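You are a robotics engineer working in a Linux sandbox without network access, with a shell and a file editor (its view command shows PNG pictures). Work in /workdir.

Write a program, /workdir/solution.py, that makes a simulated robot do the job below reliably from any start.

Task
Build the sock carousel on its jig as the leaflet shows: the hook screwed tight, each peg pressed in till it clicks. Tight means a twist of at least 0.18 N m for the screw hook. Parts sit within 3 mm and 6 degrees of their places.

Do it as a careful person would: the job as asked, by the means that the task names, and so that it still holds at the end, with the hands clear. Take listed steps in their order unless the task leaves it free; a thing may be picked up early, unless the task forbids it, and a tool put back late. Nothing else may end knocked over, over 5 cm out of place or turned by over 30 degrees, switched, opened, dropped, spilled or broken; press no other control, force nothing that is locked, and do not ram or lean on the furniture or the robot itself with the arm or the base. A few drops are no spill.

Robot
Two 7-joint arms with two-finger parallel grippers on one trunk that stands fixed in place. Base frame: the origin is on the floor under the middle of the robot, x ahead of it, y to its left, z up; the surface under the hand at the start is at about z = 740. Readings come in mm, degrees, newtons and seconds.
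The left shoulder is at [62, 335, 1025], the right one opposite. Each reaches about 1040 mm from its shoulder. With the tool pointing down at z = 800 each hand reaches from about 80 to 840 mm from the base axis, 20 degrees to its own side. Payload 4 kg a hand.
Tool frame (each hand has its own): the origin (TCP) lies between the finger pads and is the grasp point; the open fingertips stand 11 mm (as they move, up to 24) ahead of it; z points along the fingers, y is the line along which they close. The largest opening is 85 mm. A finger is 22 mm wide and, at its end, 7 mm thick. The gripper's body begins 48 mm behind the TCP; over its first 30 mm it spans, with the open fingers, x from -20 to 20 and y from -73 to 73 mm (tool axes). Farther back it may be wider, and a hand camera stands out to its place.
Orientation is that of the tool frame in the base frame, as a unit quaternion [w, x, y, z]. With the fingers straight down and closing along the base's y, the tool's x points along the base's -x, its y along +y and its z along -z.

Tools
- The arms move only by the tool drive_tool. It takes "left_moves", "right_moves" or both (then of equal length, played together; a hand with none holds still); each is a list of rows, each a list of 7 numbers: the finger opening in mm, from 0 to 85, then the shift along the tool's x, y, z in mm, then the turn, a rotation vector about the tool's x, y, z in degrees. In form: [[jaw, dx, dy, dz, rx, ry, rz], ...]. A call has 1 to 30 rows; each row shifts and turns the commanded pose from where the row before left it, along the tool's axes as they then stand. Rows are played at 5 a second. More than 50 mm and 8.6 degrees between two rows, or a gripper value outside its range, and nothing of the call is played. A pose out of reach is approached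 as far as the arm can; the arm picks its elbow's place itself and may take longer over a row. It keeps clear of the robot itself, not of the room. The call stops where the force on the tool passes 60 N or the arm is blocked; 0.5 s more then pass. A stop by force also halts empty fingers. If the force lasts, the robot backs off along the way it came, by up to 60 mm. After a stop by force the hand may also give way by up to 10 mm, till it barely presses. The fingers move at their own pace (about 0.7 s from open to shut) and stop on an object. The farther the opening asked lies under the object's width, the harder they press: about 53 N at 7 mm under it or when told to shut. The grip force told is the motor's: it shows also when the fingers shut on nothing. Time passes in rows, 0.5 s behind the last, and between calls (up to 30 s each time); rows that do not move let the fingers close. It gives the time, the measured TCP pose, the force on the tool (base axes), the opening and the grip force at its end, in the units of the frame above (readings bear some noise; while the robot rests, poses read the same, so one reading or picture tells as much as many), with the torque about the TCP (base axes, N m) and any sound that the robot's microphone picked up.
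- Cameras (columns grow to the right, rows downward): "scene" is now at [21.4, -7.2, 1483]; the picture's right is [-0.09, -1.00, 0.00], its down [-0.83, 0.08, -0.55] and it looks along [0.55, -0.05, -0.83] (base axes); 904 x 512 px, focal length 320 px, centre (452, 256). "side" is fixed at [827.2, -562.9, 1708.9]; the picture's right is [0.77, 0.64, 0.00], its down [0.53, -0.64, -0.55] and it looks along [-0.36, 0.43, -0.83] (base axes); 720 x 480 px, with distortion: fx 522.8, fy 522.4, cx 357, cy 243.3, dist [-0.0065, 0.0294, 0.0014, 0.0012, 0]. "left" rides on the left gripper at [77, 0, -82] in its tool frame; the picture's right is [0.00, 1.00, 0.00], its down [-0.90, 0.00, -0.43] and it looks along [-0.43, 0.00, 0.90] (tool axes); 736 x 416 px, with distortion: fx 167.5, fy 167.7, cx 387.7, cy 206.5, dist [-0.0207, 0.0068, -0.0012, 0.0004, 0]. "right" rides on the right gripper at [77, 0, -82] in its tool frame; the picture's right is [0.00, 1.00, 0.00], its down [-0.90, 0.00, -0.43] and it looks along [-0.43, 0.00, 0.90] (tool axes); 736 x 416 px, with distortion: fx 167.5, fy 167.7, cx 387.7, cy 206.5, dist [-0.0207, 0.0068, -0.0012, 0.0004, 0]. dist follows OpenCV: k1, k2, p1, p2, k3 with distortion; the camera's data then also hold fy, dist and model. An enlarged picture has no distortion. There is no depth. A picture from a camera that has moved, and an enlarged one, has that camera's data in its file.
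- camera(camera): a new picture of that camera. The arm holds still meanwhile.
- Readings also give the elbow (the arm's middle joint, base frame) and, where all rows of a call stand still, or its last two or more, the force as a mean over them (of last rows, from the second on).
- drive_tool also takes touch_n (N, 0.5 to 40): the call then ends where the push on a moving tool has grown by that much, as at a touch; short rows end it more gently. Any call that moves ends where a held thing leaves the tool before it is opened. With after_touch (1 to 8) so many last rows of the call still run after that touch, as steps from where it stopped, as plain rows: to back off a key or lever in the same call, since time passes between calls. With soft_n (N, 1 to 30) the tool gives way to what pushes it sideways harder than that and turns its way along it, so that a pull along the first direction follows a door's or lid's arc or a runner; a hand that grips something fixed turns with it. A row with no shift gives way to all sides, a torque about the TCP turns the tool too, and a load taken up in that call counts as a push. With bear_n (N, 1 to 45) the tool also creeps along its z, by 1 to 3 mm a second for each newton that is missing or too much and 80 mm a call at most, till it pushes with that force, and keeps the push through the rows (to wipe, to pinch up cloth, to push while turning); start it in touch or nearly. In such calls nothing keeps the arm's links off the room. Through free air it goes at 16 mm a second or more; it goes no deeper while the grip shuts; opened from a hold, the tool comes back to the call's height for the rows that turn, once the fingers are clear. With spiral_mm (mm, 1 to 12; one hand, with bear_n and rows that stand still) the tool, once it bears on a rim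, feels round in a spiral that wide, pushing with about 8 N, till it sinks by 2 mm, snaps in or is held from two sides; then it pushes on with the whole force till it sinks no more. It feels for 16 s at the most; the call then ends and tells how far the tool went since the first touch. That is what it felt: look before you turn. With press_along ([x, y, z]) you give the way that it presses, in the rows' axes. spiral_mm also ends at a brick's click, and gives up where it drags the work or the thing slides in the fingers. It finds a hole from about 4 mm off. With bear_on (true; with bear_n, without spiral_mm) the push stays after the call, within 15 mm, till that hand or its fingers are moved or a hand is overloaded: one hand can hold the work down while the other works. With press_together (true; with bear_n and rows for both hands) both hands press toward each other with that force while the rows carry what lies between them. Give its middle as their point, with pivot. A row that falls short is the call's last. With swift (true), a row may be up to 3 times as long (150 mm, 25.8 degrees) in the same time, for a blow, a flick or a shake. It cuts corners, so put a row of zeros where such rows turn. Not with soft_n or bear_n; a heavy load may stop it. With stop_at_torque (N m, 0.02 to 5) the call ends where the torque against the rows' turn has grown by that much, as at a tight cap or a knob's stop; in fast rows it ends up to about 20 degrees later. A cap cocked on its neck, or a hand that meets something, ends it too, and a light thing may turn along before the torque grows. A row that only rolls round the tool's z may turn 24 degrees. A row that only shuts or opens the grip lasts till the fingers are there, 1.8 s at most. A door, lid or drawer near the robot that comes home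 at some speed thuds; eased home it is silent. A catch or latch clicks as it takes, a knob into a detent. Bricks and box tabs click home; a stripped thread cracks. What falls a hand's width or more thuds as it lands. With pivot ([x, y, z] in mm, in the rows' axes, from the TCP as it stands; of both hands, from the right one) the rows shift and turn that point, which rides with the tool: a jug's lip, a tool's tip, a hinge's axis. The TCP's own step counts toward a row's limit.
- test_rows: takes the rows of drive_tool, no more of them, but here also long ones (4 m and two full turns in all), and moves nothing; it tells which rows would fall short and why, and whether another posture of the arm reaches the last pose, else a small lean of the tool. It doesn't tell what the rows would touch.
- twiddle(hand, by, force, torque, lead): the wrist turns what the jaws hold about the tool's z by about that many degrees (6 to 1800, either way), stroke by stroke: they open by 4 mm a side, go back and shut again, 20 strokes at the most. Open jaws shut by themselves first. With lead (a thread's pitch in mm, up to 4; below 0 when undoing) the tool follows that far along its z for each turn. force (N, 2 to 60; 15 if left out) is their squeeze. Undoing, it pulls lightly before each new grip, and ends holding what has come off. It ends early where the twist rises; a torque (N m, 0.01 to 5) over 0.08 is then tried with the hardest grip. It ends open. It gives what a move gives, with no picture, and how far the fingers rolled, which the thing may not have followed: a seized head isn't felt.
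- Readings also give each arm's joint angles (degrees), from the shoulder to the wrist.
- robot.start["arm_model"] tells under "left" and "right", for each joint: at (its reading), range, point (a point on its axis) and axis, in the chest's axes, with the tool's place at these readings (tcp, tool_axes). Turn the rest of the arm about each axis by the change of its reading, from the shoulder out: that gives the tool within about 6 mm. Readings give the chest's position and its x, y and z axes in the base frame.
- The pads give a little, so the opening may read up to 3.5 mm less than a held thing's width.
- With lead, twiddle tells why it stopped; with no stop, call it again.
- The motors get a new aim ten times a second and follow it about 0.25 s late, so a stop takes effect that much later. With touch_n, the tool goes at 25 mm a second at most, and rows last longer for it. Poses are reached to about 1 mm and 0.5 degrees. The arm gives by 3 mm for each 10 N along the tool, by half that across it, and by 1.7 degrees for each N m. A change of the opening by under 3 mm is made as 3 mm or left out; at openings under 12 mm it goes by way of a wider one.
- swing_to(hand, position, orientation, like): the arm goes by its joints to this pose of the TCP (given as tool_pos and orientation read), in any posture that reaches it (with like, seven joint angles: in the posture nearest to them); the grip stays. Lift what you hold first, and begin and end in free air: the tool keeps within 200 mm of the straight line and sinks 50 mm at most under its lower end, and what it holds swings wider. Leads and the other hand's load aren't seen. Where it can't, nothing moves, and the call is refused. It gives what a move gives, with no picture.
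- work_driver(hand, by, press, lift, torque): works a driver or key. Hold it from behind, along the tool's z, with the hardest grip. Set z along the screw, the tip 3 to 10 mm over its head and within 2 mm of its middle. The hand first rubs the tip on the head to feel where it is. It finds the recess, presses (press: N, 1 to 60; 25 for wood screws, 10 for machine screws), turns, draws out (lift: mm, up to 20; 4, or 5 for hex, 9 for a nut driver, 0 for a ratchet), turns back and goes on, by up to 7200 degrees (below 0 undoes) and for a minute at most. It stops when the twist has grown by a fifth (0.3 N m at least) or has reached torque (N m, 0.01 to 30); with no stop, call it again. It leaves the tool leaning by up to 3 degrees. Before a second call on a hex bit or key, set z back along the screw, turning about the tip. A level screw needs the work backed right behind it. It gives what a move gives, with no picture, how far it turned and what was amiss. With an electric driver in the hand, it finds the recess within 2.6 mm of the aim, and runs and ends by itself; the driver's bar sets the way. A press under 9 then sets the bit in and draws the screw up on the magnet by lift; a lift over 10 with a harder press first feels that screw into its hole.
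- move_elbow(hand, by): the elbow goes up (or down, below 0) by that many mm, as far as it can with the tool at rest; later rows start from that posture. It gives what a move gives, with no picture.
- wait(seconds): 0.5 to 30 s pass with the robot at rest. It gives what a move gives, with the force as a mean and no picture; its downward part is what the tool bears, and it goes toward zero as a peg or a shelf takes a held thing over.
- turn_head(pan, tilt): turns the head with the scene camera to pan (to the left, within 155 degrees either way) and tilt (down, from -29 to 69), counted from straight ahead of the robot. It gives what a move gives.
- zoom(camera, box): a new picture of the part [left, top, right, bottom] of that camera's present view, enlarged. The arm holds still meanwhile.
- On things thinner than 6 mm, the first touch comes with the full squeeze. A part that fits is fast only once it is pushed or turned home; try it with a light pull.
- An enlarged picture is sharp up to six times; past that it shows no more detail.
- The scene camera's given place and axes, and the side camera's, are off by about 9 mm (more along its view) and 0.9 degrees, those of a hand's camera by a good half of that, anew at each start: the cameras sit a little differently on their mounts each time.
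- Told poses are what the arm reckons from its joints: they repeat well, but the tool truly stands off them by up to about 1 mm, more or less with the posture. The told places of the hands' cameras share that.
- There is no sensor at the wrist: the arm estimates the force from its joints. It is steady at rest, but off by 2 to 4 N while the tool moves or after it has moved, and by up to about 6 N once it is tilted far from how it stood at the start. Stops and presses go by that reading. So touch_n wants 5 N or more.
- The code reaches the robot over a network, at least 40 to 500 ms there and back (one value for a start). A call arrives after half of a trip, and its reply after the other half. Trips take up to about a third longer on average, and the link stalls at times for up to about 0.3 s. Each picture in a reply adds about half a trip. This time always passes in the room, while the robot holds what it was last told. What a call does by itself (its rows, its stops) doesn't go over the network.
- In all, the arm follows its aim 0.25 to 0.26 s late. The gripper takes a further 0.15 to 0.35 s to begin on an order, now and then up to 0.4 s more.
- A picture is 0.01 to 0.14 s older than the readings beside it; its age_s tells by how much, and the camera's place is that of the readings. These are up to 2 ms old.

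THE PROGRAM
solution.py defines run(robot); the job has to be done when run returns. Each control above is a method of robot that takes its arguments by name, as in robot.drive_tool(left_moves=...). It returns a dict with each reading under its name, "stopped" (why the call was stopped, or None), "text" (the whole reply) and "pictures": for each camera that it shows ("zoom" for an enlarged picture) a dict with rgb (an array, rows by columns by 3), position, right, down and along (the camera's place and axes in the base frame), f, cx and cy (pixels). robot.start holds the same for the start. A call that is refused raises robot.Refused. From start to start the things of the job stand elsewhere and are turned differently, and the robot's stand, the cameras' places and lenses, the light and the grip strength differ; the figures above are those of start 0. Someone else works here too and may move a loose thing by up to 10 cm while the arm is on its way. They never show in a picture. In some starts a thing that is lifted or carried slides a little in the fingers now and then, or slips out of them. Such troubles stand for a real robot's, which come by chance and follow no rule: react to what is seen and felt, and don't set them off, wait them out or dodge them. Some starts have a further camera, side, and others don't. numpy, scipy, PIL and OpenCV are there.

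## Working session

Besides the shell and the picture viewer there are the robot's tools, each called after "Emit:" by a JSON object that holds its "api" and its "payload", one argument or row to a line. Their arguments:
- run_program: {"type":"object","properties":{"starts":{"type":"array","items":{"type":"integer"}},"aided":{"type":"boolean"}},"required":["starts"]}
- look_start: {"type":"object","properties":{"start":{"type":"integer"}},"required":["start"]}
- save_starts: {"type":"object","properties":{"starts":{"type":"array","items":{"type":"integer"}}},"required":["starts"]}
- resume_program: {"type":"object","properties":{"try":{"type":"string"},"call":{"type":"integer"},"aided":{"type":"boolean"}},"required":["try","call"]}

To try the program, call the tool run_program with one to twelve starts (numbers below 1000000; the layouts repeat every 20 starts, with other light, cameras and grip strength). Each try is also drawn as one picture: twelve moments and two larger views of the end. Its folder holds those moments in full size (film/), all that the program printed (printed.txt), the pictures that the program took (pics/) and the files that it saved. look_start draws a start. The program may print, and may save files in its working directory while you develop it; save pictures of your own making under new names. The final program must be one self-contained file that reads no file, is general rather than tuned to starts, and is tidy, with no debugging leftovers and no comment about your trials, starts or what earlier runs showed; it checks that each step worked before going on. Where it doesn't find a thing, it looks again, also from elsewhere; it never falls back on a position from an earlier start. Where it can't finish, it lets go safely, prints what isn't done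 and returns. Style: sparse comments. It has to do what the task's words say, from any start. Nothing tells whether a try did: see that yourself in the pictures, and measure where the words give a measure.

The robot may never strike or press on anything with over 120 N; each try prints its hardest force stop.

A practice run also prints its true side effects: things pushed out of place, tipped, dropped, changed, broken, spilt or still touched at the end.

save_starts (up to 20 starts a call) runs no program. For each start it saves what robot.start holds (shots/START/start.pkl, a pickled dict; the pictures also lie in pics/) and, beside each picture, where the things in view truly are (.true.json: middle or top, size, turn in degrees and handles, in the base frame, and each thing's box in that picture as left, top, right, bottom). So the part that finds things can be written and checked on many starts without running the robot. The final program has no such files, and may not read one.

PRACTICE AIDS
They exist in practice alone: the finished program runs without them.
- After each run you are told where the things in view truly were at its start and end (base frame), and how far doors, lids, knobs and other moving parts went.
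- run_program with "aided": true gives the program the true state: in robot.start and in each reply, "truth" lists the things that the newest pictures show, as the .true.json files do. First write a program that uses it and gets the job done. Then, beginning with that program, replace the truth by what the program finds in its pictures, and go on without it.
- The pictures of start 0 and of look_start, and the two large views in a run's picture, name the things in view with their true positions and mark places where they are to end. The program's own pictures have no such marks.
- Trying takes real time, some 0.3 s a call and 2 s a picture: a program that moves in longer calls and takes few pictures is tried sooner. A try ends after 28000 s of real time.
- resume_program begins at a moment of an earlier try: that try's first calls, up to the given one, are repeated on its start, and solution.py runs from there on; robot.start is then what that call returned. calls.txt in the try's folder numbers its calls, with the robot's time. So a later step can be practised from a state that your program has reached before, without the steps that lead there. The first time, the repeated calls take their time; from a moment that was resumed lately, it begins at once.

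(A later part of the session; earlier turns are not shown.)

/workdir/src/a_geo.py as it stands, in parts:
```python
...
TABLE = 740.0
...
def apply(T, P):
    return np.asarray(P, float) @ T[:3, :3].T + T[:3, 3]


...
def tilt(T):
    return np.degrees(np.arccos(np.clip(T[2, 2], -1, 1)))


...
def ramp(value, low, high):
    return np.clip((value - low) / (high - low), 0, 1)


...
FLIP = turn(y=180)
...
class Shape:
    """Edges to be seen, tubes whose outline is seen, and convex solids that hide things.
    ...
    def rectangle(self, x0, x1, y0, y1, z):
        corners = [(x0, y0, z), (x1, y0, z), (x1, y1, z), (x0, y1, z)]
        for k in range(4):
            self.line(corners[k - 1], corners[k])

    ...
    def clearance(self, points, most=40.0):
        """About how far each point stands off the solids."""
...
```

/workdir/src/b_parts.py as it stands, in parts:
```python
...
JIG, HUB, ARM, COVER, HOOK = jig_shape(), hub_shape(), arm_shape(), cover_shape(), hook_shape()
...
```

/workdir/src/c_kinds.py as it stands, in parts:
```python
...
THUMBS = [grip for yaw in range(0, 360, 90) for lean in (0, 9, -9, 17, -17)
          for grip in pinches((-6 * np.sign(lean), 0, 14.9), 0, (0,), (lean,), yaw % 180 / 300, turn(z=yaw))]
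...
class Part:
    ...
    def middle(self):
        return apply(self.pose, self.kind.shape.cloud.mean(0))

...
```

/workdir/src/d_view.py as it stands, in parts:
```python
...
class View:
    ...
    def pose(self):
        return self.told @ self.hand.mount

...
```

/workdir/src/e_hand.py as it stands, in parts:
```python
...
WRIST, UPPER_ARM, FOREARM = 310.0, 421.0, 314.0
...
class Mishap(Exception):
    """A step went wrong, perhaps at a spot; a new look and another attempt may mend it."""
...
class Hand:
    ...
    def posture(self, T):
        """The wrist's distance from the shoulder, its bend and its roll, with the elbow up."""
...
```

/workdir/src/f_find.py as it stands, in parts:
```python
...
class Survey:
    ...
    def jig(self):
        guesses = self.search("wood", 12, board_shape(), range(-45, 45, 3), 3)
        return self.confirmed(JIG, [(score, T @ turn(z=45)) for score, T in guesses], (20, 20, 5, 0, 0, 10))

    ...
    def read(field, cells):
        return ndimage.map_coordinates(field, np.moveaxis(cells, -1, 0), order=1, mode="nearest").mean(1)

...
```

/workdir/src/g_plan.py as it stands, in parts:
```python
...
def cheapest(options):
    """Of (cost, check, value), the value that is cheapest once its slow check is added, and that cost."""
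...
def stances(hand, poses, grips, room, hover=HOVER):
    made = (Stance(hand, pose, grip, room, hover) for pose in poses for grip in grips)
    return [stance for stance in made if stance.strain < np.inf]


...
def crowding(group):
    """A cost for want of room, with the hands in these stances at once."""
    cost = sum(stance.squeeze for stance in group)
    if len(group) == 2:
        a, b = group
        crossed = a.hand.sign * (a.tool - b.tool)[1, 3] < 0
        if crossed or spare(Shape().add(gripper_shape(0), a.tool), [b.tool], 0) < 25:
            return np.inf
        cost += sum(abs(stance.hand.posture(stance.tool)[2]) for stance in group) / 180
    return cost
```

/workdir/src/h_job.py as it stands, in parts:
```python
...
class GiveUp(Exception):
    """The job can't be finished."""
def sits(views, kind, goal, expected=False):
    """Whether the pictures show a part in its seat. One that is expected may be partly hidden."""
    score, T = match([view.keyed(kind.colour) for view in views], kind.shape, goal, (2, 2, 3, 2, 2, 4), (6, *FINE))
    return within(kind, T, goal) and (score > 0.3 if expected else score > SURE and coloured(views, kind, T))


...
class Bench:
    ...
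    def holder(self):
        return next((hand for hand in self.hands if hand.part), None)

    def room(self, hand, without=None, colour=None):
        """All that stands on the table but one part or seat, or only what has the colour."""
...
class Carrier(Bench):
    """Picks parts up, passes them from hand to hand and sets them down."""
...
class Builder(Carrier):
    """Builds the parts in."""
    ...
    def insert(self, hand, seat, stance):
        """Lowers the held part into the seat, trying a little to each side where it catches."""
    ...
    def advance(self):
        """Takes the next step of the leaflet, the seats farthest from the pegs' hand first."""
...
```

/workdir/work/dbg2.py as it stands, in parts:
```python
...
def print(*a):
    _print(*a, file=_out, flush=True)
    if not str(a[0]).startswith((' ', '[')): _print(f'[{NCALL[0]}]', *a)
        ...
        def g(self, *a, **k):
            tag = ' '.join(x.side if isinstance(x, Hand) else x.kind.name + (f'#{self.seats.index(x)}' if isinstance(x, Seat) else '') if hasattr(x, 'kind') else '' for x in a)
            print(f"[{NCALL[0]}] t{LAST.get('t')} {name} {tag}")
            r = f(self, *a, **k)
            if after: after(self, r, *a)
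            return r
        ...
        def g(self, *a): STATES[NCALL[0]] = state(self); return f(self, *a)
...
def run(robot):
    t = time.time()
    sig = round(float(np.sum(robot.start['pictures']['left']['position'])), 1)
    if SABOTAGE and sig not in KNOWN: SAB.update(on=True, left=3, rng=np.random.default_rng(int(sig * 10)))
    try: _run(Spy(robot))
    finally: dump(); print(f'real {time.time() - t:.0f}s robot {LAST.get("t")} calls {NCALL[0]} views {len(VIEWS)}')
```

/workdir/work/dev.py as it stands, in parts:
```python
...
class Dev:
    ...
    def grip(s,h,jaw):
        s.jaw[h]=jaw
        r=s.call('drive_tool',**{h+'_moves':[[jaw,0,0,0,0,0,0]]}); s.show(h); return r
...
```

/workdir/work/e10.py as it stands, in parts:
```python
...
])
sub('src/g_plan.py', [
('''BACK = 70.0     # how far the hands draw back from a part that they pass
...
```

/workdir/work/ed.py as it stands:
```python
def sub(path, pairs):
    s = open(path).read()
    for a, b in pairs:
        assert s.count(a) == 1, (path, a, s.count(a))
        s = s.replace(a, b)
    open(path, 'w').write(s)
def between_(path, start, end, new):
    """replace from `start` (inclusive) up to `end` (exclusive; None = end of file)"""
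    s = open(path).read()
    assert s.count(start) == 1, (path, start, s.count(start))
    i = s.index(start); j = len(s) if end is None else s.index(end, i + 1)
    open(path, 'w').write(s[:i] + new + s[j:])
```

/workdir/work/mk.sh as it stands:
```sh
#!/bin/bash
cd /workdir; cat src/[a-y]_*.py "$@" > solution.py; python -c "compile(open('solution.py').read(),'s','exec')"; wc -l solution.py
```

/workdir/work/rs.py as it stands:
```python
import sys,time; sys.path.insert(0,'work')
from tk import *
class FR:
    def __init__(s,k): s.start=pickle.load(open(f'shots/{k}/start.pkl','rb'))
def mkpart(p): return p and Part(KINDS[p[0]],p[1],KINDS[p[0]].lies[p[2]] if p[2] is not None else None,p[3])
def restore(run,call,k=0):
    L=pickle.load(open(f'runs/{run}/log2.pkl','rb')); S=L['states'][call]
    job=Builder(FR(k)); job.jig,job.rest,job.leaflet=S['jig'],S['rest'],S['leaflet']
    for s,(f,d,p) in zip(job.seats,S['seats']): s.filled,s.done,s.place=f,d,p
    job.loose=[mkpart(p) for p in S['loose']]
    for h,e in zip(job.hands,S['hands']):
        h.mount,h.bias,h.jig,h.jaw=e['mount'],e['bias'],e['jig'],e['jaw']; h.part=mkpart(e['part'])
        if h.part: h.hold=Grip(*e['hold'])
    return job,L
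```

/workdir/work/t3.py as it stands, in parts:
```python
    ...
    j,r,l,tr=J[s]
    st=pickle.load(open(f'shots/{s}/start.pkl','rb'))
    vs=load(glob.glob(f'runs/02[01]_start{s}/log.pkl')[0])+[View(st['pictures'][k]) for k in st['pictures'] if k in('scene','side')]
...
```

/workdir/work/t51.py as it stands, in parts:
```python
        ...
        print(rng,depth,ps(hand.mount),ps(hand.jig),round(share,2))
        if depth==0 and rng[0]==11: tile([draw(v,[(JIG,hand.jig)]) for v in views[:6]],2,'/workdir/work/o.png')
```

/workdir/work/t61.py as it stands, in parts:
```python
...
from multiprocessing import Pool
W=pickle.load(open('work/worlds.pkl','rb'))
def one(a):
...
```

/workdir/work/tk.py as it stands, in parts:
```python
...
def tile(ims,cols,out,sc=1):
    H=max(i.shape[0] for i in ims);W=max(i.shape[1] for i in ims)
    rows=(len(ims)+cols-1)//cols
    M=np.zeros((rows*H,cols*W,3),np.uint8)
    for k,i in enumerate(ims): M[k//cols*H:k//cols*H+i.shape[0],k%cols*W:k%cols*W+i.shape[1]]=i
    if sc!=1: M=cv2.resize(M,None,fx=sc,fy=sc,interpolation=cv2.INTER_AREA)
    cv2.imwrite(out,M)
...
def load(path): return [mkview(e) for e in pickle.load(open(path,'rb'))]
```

```bash
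cd /workdir && cat > work/t65.py <<'E'
exec(open('work/rs.py').read())
import re
np.set_printoptions(legacy='1.25',precision=0)
def axis(s): return np.array([apply(s.tool,(0,0,-z)) for z in range(100,311,30)])
def info(g):
    a,b=g; d=np.linalg.norm(axis(a)[:,None]-axis(b)[None],axis=2).min()
    cam=lambda s:apply(s.tool,(77,0,-100))
    return f"axes {d:.0f} wrists {np.linalg.norm(axis(a)[-1]-axis(b)[-1]):.0f} cams {np.linalg.norm(cam(a)-cam(b)):.0f} "+' '.join(f"{s.hand.side[0]}{s.tool[:2,3]}w{axis(s)[-1]}roll{s.hand.posture(s.tool)[2]:.0f}" for s in g)
for run in sorted(glob.glob('runs/05[23]_*')):
    run=run[5:]; txt=open(f'runs/{run}/trace.txt').read()
    L=pickle.load(open(f'runs/{run}/log2.pkl','rb')); failed=[]
    for m in re.finditer(r'^\[(\d+)\] t[\d.]+ press (.*?)(?=^\[)',txt,re.M|re.S):
        call=int(m[1]); bad='can\'t get there' in m[2]
        if call not in L['states']: continue
        S=L['states'][call]
        if not all(d for f,d,p in S['seats'][:11]): continue
        job,_=restore(run,call); job.hands[1].failed=list(failed)
        def press(seats):
            options=[[st for h in job.hands for st in stances(h,[h.jig@seat.place],THUMBS,job.room(h,seat),25)] for seat in seats]
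            ch,c=cheapest((sum(s.strain for s in g),lambda g=g:crowding(g),g) for g in product(*options) if len({s.hand for s in g})==len(g))
            d=float(info(ch).split()[1])
            if bad or failed or d<215: print(run,call,'BAD' if bad else 'ok ',f'{c:.1f}',info(ch),flush=True)
            if bad: failed.append(ch[1].tool)
            else: failed.clear()
        job.press=press; job.advance()
E
OMP_NUM_THREADS=1 timeout 550 python work/t65.py
```

```text
052_start12 579 ok  0.6 axes 187 wrists 187 cams 164 l[310. 252.]w[ 344.  218. 1181.]roll-21 r[477.  86.]w[ 477.   86. 1182.]roll-0
052_start210 553 ok  1.0 axes 186 wrists 186 cams 162 l[261. 200.]w[ 295.  168. 1179.]roll-8 r[427.  36.]w[ 427.   37. 1182.]roll-0
052_start298 590 ok  0.6 axes 186 wrists 186 cams 218 l[715. 202.]w[ 681.  168. 1181.]roll65 r[549.  37.]w[ 549.   37. 1182.]roll7
052_start5 529 ok  1.7 axes 185 wrists 185 cams 162 l[261. 252.]w[ 295.  218. 1181.]roll-17 r[426.  86.]w[ 426.   87. 1183.]roll-4
052_start7 527 ok  1.0 axes 185 wrists 185 cams 162 l[261. 202.]w[ 295.  168. 1181.]roll-8 r[426.  37.]w[ 426.   37. 1182.]roll-0
053_start18 558 ok  0.6 axes 186 wrists 186 cams 218 l[715. 203.]w[ 680.  168. 1181.]roll65 r[550.  36.]w[ 549.   36. 1182.]roll8
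053_start305 619 ok  1.7 axes 185 wrists 185 cams 161 l[261. 251.]w[ 295.  218. 1179.]roll-17 r[426.  87.]w[ 426.   87. 1182.]roll-4
053_start338 573 ok  0.6 axes 185 wrists 185 cams 218 l[715. 201.]w[ 681.  167. 1181.]roll65 r[548.  37.]w[ 548.   38. 1182.]roll7
053_start358 579 BAD 0.6 axes 187 wrists 187 cams 219 l[715. 203.]w[ 681.  169. 1182.]roll65 r[549.  37.]w[ 548.   37. 1182.]roll7
053_start358 590 BAD 1.2 axes 187 wrists 187 cams 306 l[715. 203.]w[ 681.  169. 1182.]roll65 r[549.  37.]w[ 548.   37. 1182.]roll-83
053_start358 601 BAD 1.3 axes 187 wrists 187 cams 306 l[715. 203.]w[ 681.  169. 1182.]roll65 r[549.  37.]w[ 548.   37. 1182.]roll97
053_start358 612 ok  1.3 axes 247 wrists 279 cams 252 l[715. 203.]w[ 681.  169. 1182.]roll65 r[548.  36.]w[ 483.  -28. 1171.]roll11
```

```bash
cd /workdir && python - <<'E'
import sys; sys.path.insert(0,'work')
from ed import *
sub('src/g_plan.py',[('''        cost += sum(abs(stance.hand.posture(stance.tool)[2]) for stance in group) / 180
''','''        cost += sum(abs(stance.hand.posture(stance.tool)[2]) for stance in group) / 180
        cost += ramp(-np.linalg.norm((a.tool - b.tool) @ (0, 0, -WRIST, 1)), -225, -175)
''')])
E
grep -n "def ramp" -A3 src/a_geo.py
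cat > work/dbg3.py <<'E'

FORCE = dict(part=None, done=False, n=0)
_takes, _slants, _mw, _ex, _adv = Carrier.takes, slants, Carrier.make_way, Carrier.extract, Builder.advance
def _t(self, part, more=Shape()):
    return [] if FORCE['part'] is part else _takes(self, part, more)
def slants(part):
    return [g for g in _slants(part) if tilt(part.pose @ g.pose @ FLIP) > 35]
ORDER = [ARM, HOOK, COVER, HUB]
def _m(self):
    if FORCE['n'] < len(ORDER):
        c = [p for p in self.loose if p.kind.shape is ORDER[FORCE['n']]]
        FORCE['n'] += 1
        FORCE['part'] = max(c, key=lambda p: p.middle[0]) if c else None
        if c: print(f"FORCED {c[0].kind.name} at {FORCE['part'].middle.round()}")
    else: raise GiveUp('test over')
    try: _mw(self)
    finally: FORCE['part'] = None
    raise Mishap('no extraction')
def _e(self, part, hand, grip):
    print(f"EXTRACT {hand.side} lean {tilt(part.pose @ grip.pose @ FLIP):.0f} width {grip.width:.0f} at {grip.pose[:3,3].round()}")
    return _ex(self, part, hand, grip)
Carrier.takes, Carrier.make_way, Carrier.extract = _t, _m, _e
E
work/mk.sh work/dbg2.py work/dbg3.py
```

```text
60:def ramp(value, low, high):
61-    return np.clip((value - low) / (high - low), 0, 1)
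62-
63-
2369 solution.py
```

Emit:
{"api": "run_program", "payload": {
  "starts": [320,338,311,314],
  "aided": true
}}

```text
start 320: the program ran to its end; ended at 666 s after 539 calls; force stops 0; side effects: none; picture: runs/054_start320/film.png
truly, at the start (base frame, mm): carousel hub middle [621.0, -120.0, 763.0], turned 48.0 degrees; carousel arm middle [403.0, 220.0, 746.0], turned 57.0 degrees; carousel arm middle [657.0, 194.0, 746.0], turned -67.0 degrees; carousel arm middle [517.0, 270.0, 746.0], turned -108.0 degrees; carousel arm middle [725.0, 437.0, 746.0], turned -78.0 degrees; hub cover middle [487.0, -458.0, 745.0], turned 24.0 degrees; red hanging peg middle [410.0, -183.0, 787.0], turned -87.0 degrees; yellow hanging peg middle [473.0, -229.0, 787.0], turned -87.0 degrees; red hanging peg middle [475.0, -279.0, 787.0], turned -87.0 degrees; yellow hanging peg middle [419.0, -333.0, 787.0], turned -87.0 degrees; red hanging peg middle [413.0, -233.0, 787.0], turned -87.0 degrees; yellow hanging peg middle [470.0, -179.0, 787.0], turned -87.0 degrees; red hanging peg middle [416.0, -283.0, 787.0], turned -87.0 degrees; yellow hanging peg middle [478.0, -329.0, 787.0], turned -87.0 degrees; screw hook middle [581.0, -246.0, 751.0], turned 168.0 degrees; peg rest middle [444.0, -256.0, 775.0], turned -87.0 degrees
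truly, at the end (base frame, mm): carousel hub middle [618.0, -206.0, 763.0], turned -136.0 degrees; carousel arm middle [403.0, 220.0, 746.0], turned 57.0 degrees; carousel arm middle [657.0, 194.0, 746.0], turned -67.0 degrees; carousel arm middle [517.0, 270.0, 746.0], turned -108.0 degrees; carousel arm middle [563.0, 435.0, 746.0], turned 90.0 degrees; hub cover middle [487.0, -458.0, 745.0], turned 24.0 degrees; red hanging peg middle [410.0, -183.0, 787.0], turned -87.0 degrees; yellow hanging peg middle [473.0, -229.0, 787.0], turned -87.0 degrees; red hanging peg middle [475.0, -279.0, 787.0], turned -87.0 degrees; yellow hanging peg middle [419.0, -333.0, 787.0], turned -87.0 degrees; red hanging peg middle [413.0, -233.0, 787.0], turned -87.0 degrees; yellow hanging peg middle [470.0, -179.0, 787.0], turned -87.0 degrees; red hanging peg middle [416.0, -283.0, 787.0], turned -87.0 degrees; yellow hanging peg middle [478.0, -329.0, 787.0], turned -87.0 degrees; screw hook middle [607.0, -316.0, 751.0], turned -3.0 degrees; peg rest middle [444.0, -256.0, 775.0], turned -87.0 degrees
[64] FORCED arm at [725. 435. 746.]
[64] EXTRACT left lean 39 width 22 at [49. -1. 28.]
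[75] Trying again: the arm may have tipped over.
[118] FORCED hook at [ 580. -251.  750.]
[118] EXTRACT right lean 39 width 32 at [-3. 13. 16.]
[130] Trying again: the hook may have tipped over.
[173] FORCED cover at [ 487. -458.  745.]
[173] Trying again: the cover seems to lie against something.
[348] FORCED hub at [ 621. -121.  755.]
[348] EXTRACT right lean 39 width 50 at [-33. -12.  27.]
[358] Trying again: the hub may have tipped over.
[534] Stopped: test over. Not done: hub, arm, arm, arm, arm, cover, hook, red peg, red peg, red peg, red peg, yellow peg, yellow peg, yellow peg, yellow peg
[539] real 535s robot 665.8 calls 539 views 108

start 338: the program ran to its end; ended at 120 s after 81 calls; force stops 0; side effects: pc arm3 is still touched; picture: runs/054_start338/film.png
truly, at the start (base frame, mm): carousel hub middle [503.0, -330.0, 763.0], turned -110.0 degrees; carousel arm middle [527.0, 431.0, 746.0], turned 72.0 degrees; carousel arm middle [651.0, 370.0, 746.0], turned 94.0 degrees; carousel arm middle [455.0, 384.0, 746.0], turned 94.0 degrees; carousel arm middle [769.0, 315.0, 746.0], turned -105.0 degrees; hub cover middle [804.0, 27.0, 745.0], turned -165.0 degrees; red hanging peg middle [586.0, -174.0, 787.0], turned -90.0 degrees; yellow hanging peg middle [646.0, -224.0, 787.0], turned -90.0 degrees; red hanging peg middle [646.0, -274.0, 787.0], turned -90.0 degrees; yellow hanging peg middle [586.0, -324.0, 787.0], turned -90.0 degrees; red hanging peg middle [586.0, -224.0, 787.0], turned -90.0 degrees; yellow hanging peg middle [646.0, -174.0, 787.0], turned -90.0 degrees; red hanging peg middle [586.0, -274.0, 787.0], turned -90.0 degrees; yellow hanging peg middle [646.0, -324.0, 787.0], turned -90.0 degrees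; screw hook middle [774.0, -162.0, 751.0], turned 66.0 degrees; peg rest middle [616.0, -249.0, 775.0], turned -90.0 degrees
truly, at the end (base frame, mm): carousel hub middle [503.0, -330.0, 763.0], turned -110.0 degrees; carousel arm middle [527.0, 431.0, 746.0], turned 72.0 degrees; carousel arm middle [651.0, 370.0, 746.0], turned 94.0 degrees; carousel arm middle [455.0, 384.0, 746.0], turned 94.0 degrees; carousel arm middle [472.0, 505.0, 1033.0], turned 31.0 degrees; hub cover middle [804.0, 27.0, 745.0], turned -165.0 degrees; red hanging peg middle [586.0, -174.0, 787.0], turned -90.0 degrees; yellow hanging peg middle [646.0, -224.0, 787.0], turned -90.0 degrees; red hanging peg middle [646.0, -274.0, 787.0], turned -90.0 degrees; yellow hanging peg middle [586.0, -324.0, 787.0], turned -90.0 degrees; red hanging peg middle [586.0, -224.0, 787.0], turned -90.0 degrees; yellow hanging peg middle [646.0, -174.0, 787.0], turned -90.0 degrees; red hanging peg middle [586.0, -274.0, 787.0], turned -90.0 degrees; yellow hanging peg middle [646.0, -324.0, 787.0], turned -90.0 degrees; screw hook middle [774.0, -162.0, 751.0], turned 66.0 degrees; peg rest middle [616.0, -249.0, 775.0], turned -90.0 degrees
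[65] FORCED arm at [769. 310. 746.]
[65] EXTRACT left lean 39 width 21 at [-50.  -1.  28.]
[70] Stopped: there is no room to set the arm down. Not done: hub, arm, arm, arm, arm, cover, hook, red peg, red peg, red peg, red peg, yellow peg, yellow peg, yellow peg, yellow peg
[75] Clearing up: there is no room to set the arm down.
[77] Clearing up: there is no room to set the arm down.
[79] Clearing up: there is no room to set the arm down.
[81] Clearing up: there is no room to set the arm down.
[81] real 88s robot 119.5 calls 81 views 18

start 311: the program ran to its end; ended at 126 s after 81 calls; force stops 0; side effects: pc arm2 is still touched; picture: runs/054_start311/film.png
truly, at the start (base frame, mm): carousel hub middle [693.0, -17.0, 763.0], turned 108.0 degrees; carousel arm middle [558.0, 374.0, 746.0], turned 54.0 degrees; carousel arm middle [380.0, 366.0, 746.0], turned 56.0 degrees; carousel arm middle [703.0, 269.0, 746.0], turned 102.0 degrees; carousel arm middle [565.0, 150.0, 746.0], turned -11.0 degrees; hub cover middle [562.0, -502.0, 745.0], turned 9.0 degrees; red hanging peg middle [498.0, -178.0, 787.0], turned -91.0 degrees; yellow hanging peg middle [557.0, -229.0, 787.0], turned -91.0 degrees; red hanging peg middle [556.0, -279.0, 787.0], turned -91.0 degrees; yellow hanging peg middle [495.0, -328.0, 787.0], turned -91.0 degrees; red hanging peg middle [497.0, -228.0, 787.0], turned -91.0 degrees; yellow hanging peg middle [558.0, -179.0, 787.0], turned -91.0 degrees; red hanging peg middle [496.0, -278.0, 787.0], turned -91.0 degrees; yellow hanging peg middle [555.0, -329.0, 787.0], turned -91.0 degrees; screw hook middle [429.0, -496.0, 751.0], turned -39.0 degrees; peg rest middle [527.0, -253.0, 775.0], turned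 -91.0 degrees
truly, at the end (base frame, mm): carousel hub middle [693.0, -17.0, 763.0], turned 108.0 degrees; carousel arm middle [558.0, 374.0, 746.0], turned 54.0 degrees; carousel arm middle [380.0, 366.0, 746.0], turned 56.0 degrees; carousel arm middle [476.0, 506.0, 1034.0], turned 29.0 degrees; carousel arm middle [565.0, 150.0, 746.0], turned -11.0 degrees; hub cover middle [562.0, -502.0, 745.0], turned 9.0 degrees; red hanging peg middle [498.0, -178.0, 787.0], turned -91.0 degrees; yellow hanging peg middle [557.0, -229.0, 787.0], turned -91.0 degrees; red hanging peg middle [556.0, -279.0, 787.0], turned -91.0 degrees; yellow hanging peg middle [495.0, -328.0, 787.0], turned -91.0 degrees; red hanging peg middle [497.0, -228.0, 787.0], turned -91.0 degrees; yellow hanging peg middle [558.0, -179.0, 787.0], turned -91.0 degrees; red hanging peg middle [496.0, -278.0, 787.0], turned -91.0 degrees; yellow hanging peg middle [555.0, -329.0, 787.0], turned -91.0 degrees; screw hook middle [429.0, -496.0, 751.0], turned -39.0 degrees; peg rest middle [527.0, -253.0, 775.0], turned -91.0 degrees
[64] FORCED arm at [704. 273. 746.]
[64] EXTRACT left lean 39 width 22 at [-50.   0.  28.]
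[70] Stopped: there is no room to set the arm down. Not done: hub, arm, arm, arm, arm, cover, hook, red peg, red peg, red peg, red peg, yellow peg, yellow peg, yellow peg, yellow peg
[75] Clearing up: there is no room to set the arm down.
[77] Clearing up: there is no room to set the arm down.
[79] Clearing up: there is no room to set the arm down.
[81] Clearing up: there is no room to set the arm down.
[81] real 93s robot 126.4 calls 81 views 18

start 314: the program ran to its end; ended at 128 s after 80 calls; force stops 0; side effects: pc arm0 is still touched; picture: runs/054_start314/film.png
truly, at the start (base frame, mm): carousel hub middle [664.0, -112.0, 763.0], turned 61.0 degrees; carousel arm middle [690.0, 215.0, 746.0], turned 151.0 degrees; carousel arm middle [490.0, 307.0, 746.0], turned -119.0 degrees; carousel arm middle [588.0, 382.0, 746.0], turned -81.0 degrees; carousel arm middle [660.0, 369.0, 746.0], turned 100.0 degrees; hub cover middle [714.0, 0.0, 745.0], turned 89.0 degrees; red hanging peg middle [478.0, -146.0, 787.0], turned -79.0 degrees; yellow hanging peg middle [547.0, -183.0, 787.0], turned -79.0 degrees; red hanging peg middle [557.0, -232.0, 787.0], turned -79.0 degrees; yellow hanging peg middle [508.0, -293.0, 787.0], turned -79.0 degrees; red hanging peg middle [488.0, -195.0, 787.0], turned -79.0 degrees; yellow hanging peg middle [537.0, -134.0, 787.0], turned -79.0 degrees; red hanging peg middle [498.0, -244.0, 787.0], turned -79.0 degrees; yellow hanging peg middle [567.0, -281.0, 787.0], turned -79.0 degrees; screw hook middle [667.0, -287.0, 751.0], turned 162.0 degrees; peg rest middle [523.0, -213.0, 775.0], turned -79.0 degrees
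truly, at the end (base frame, mm): carousel hub middle [664.0, -112.0, 763.0], turned 61.0 degrees; carousel arm middle [442.0, 487.0, 983.0], turned -149.0 degrees; carousel arm middle [490.0, 307.0, 746.0], turned -119.0 degrees; carousel arm middle [588.0, 382.0, 746.0], turned -81.0 degrees; carousel arm middle [660.0, 369.0, 746.0], turned 100.0 degrees; hub cover middle [714.0, 0.0, 745.0], turned 89.0 degrees; red hanging peg middle [478.0, -146.0, 787.0], turned -79.0 degrees; yellow hanging peg middle [547.0, -183.0, 787.0], turned -79.0 degrees; red hanging peg middle [557.0, -232.0, 787.0], turned -79.0 degrees; yellow hanging peg middle [508.0, -293.0, 787.0], turned -79.0 degrees; red hanging peg middle [488.0, -195.0, 787.0], turned -79.0 degrees; yellow hanging peg middle [537.0, -134.0, 787.0], turned -79.0 degrees; red hanging peg middle [498.0, -244.0, 787.0], turned -79.0 degrees; yellow hanging peg middle [567.0, -281.0, 787.0], turned -79.0 degrees; screw hook middle [667.0, -287.0, 751.0], turned 162.0 degrees; peg rest middle [523.0, -213.0, 775.0], turned -79.0 degrees
[64] FORCED arm at [688. 216. 746.]
[64] EXTRACT left lean 39 width 22 at [34.  0. 28.]
[69] Stopped: there is no room to set the arm down. Not done: hub, arm, arm, arm, arm, cover, hook, red peg, red peg, red peg, red peg, yellow peg, yellow peg, yellow peg, yellow peg
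[74] Clearing up: there is no room to set the arm down.
[76] Clearing up: there is no room to set the arm down.
[78] Clearing up: there is no room to set the arm down.
[80] Clearing up: there is no room to set the arm down.
[80] real 92s robot 128.2 calls 80 views 18
```

```bash
cd /workdir && cat > work/t66.py <<'E'
exec(open('work/rs.py').read())
np.set_printoptions(legacy='1.25',precision=1)
for run in ('054_start338','054_start311','054_start314'):
    L=pickle.load(open(f'runs/{run}/log2.pkl','rb')); call=max(L['states']); job,_=restore(run,call)
    hand=job.holder(); part,room=hand.part,job.room(hand)
    spots=np.array([(job.jig[0,3]+x,job.jig[1,3]+y,TABLE+8) for x in range(-40,160,45) for y in range(-450,451,45)])
    needed=np.ptp(part.kind.shape.cloud,axis=0).max()/2+35
    free=room.clearance(spots,needed+40)-needed
    print(run,needed,spots[free>0],free[free>0])
E
python work/t66.py; sed -n '/^class Shape/,$p' src/a_geo.py | sed -n '/def clearance/,/^    def [a-z]*(/p'; grep -n "table\b\|TABLE =" src/a_geo.py src/f_find.py | head -20
```

```text
054_start338 109.9 [] []
054_start311 109.9 [] []
054_start314 109.9 [] []
    def clearance(self, points, most=40.0):
        """About how far each point stands off the solids."""
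        gaps = np.full(len(points), most)
        low, high = points.min(0) - most, points.max(0) + most
        for planes, corners in zip(self.solids, self.corners):
            if (corners.max(0) > low).all() and (corners.min(0) < high).all():
                gaps = np.minimum(gaps, (planes[:, :3] @ points.T + planes[:, 3:]).max(0))
        return gaps

    @cached_property
    def cloud(self):
src/a_geo.py:15:TABLE = 740.0
src/f_find.py:16:    """Pictures of the table from above, merged into ground plans."""
src/f_find.py:35:        """The best places on the table for the shape, with their scores."""
src/f_find.py:99:        """Parts that lie on the table, as many of each kind as `wanted` lists at the most."""
src/f_find.py:147:    """Spots, on the table or up on something, where an unknown thing of this colour seems to be."""
```

View /workdir/runs/054_start320/film.png

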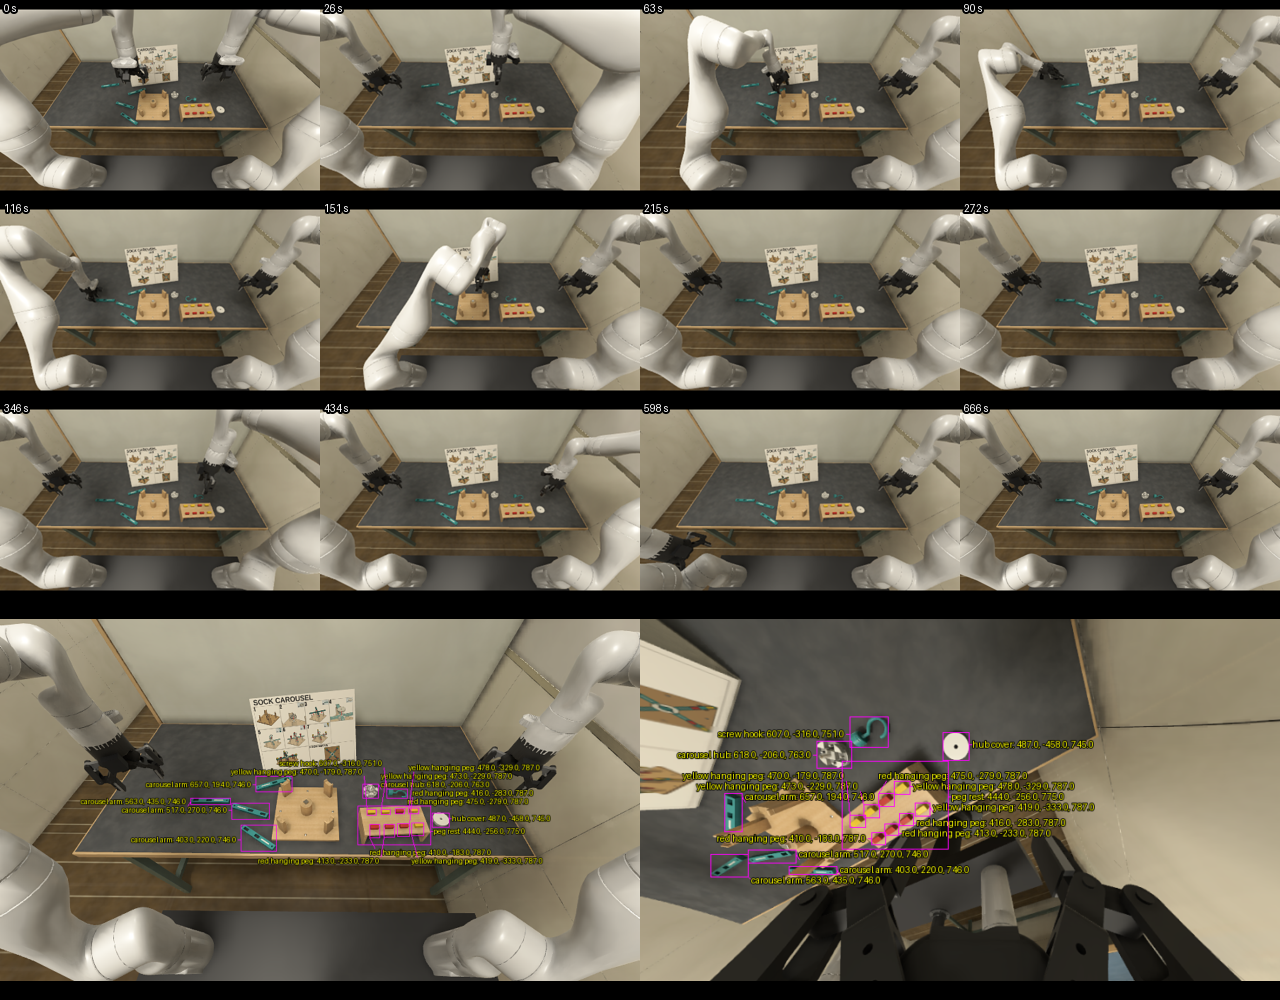

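```bash
cd /workdir && cat > work/t67.py <<'E'
exec(open('work/rs.py').read())
W=pickle.load(open('work/worlds.pkl','rb')); ims=[]
for s in range(20):
    st=pickle.load(open(f'shots/{s}/start.pkl','rb'))['pictures']['scene']; J=W[s][0]
    xs,ys=np.meshgrid(np.arange(600,-300,-5.),np.arange(1000,-1000,-5.),indexing='ij')
    P=np.stack([xs+J[0,3],ys+J[1,3],np.full_like(xs,740)],-1)-st['position']
    q=np.stack([P@st['right'],P@st['down'],P@st['along']],-1)
    im=cv2.remap(st['rgb'][:,:,::-1],(st['f']*q[...,0]/q[...,2]+st['cx']).astype(np.float32),(st['f']*q[...,1]/q[...,2]+st['cy']).astype(np.float32),1).copy()
    cv2.rectangle(im,(int((1000-600)/5),int((600-260)/5)),(int((1000+600)/5),int((600+120)/5)),(0,255,255),1)
    cv2.putText(im,f'{s} {J[0,3]:.0f},{J[1,3]:.0f}',(3,12),0,.45,(0,0,255),1); ims.append(im)
tile(ims,4,'work/o.png')
E
python work/t67.py
```

```text
(no output)
```

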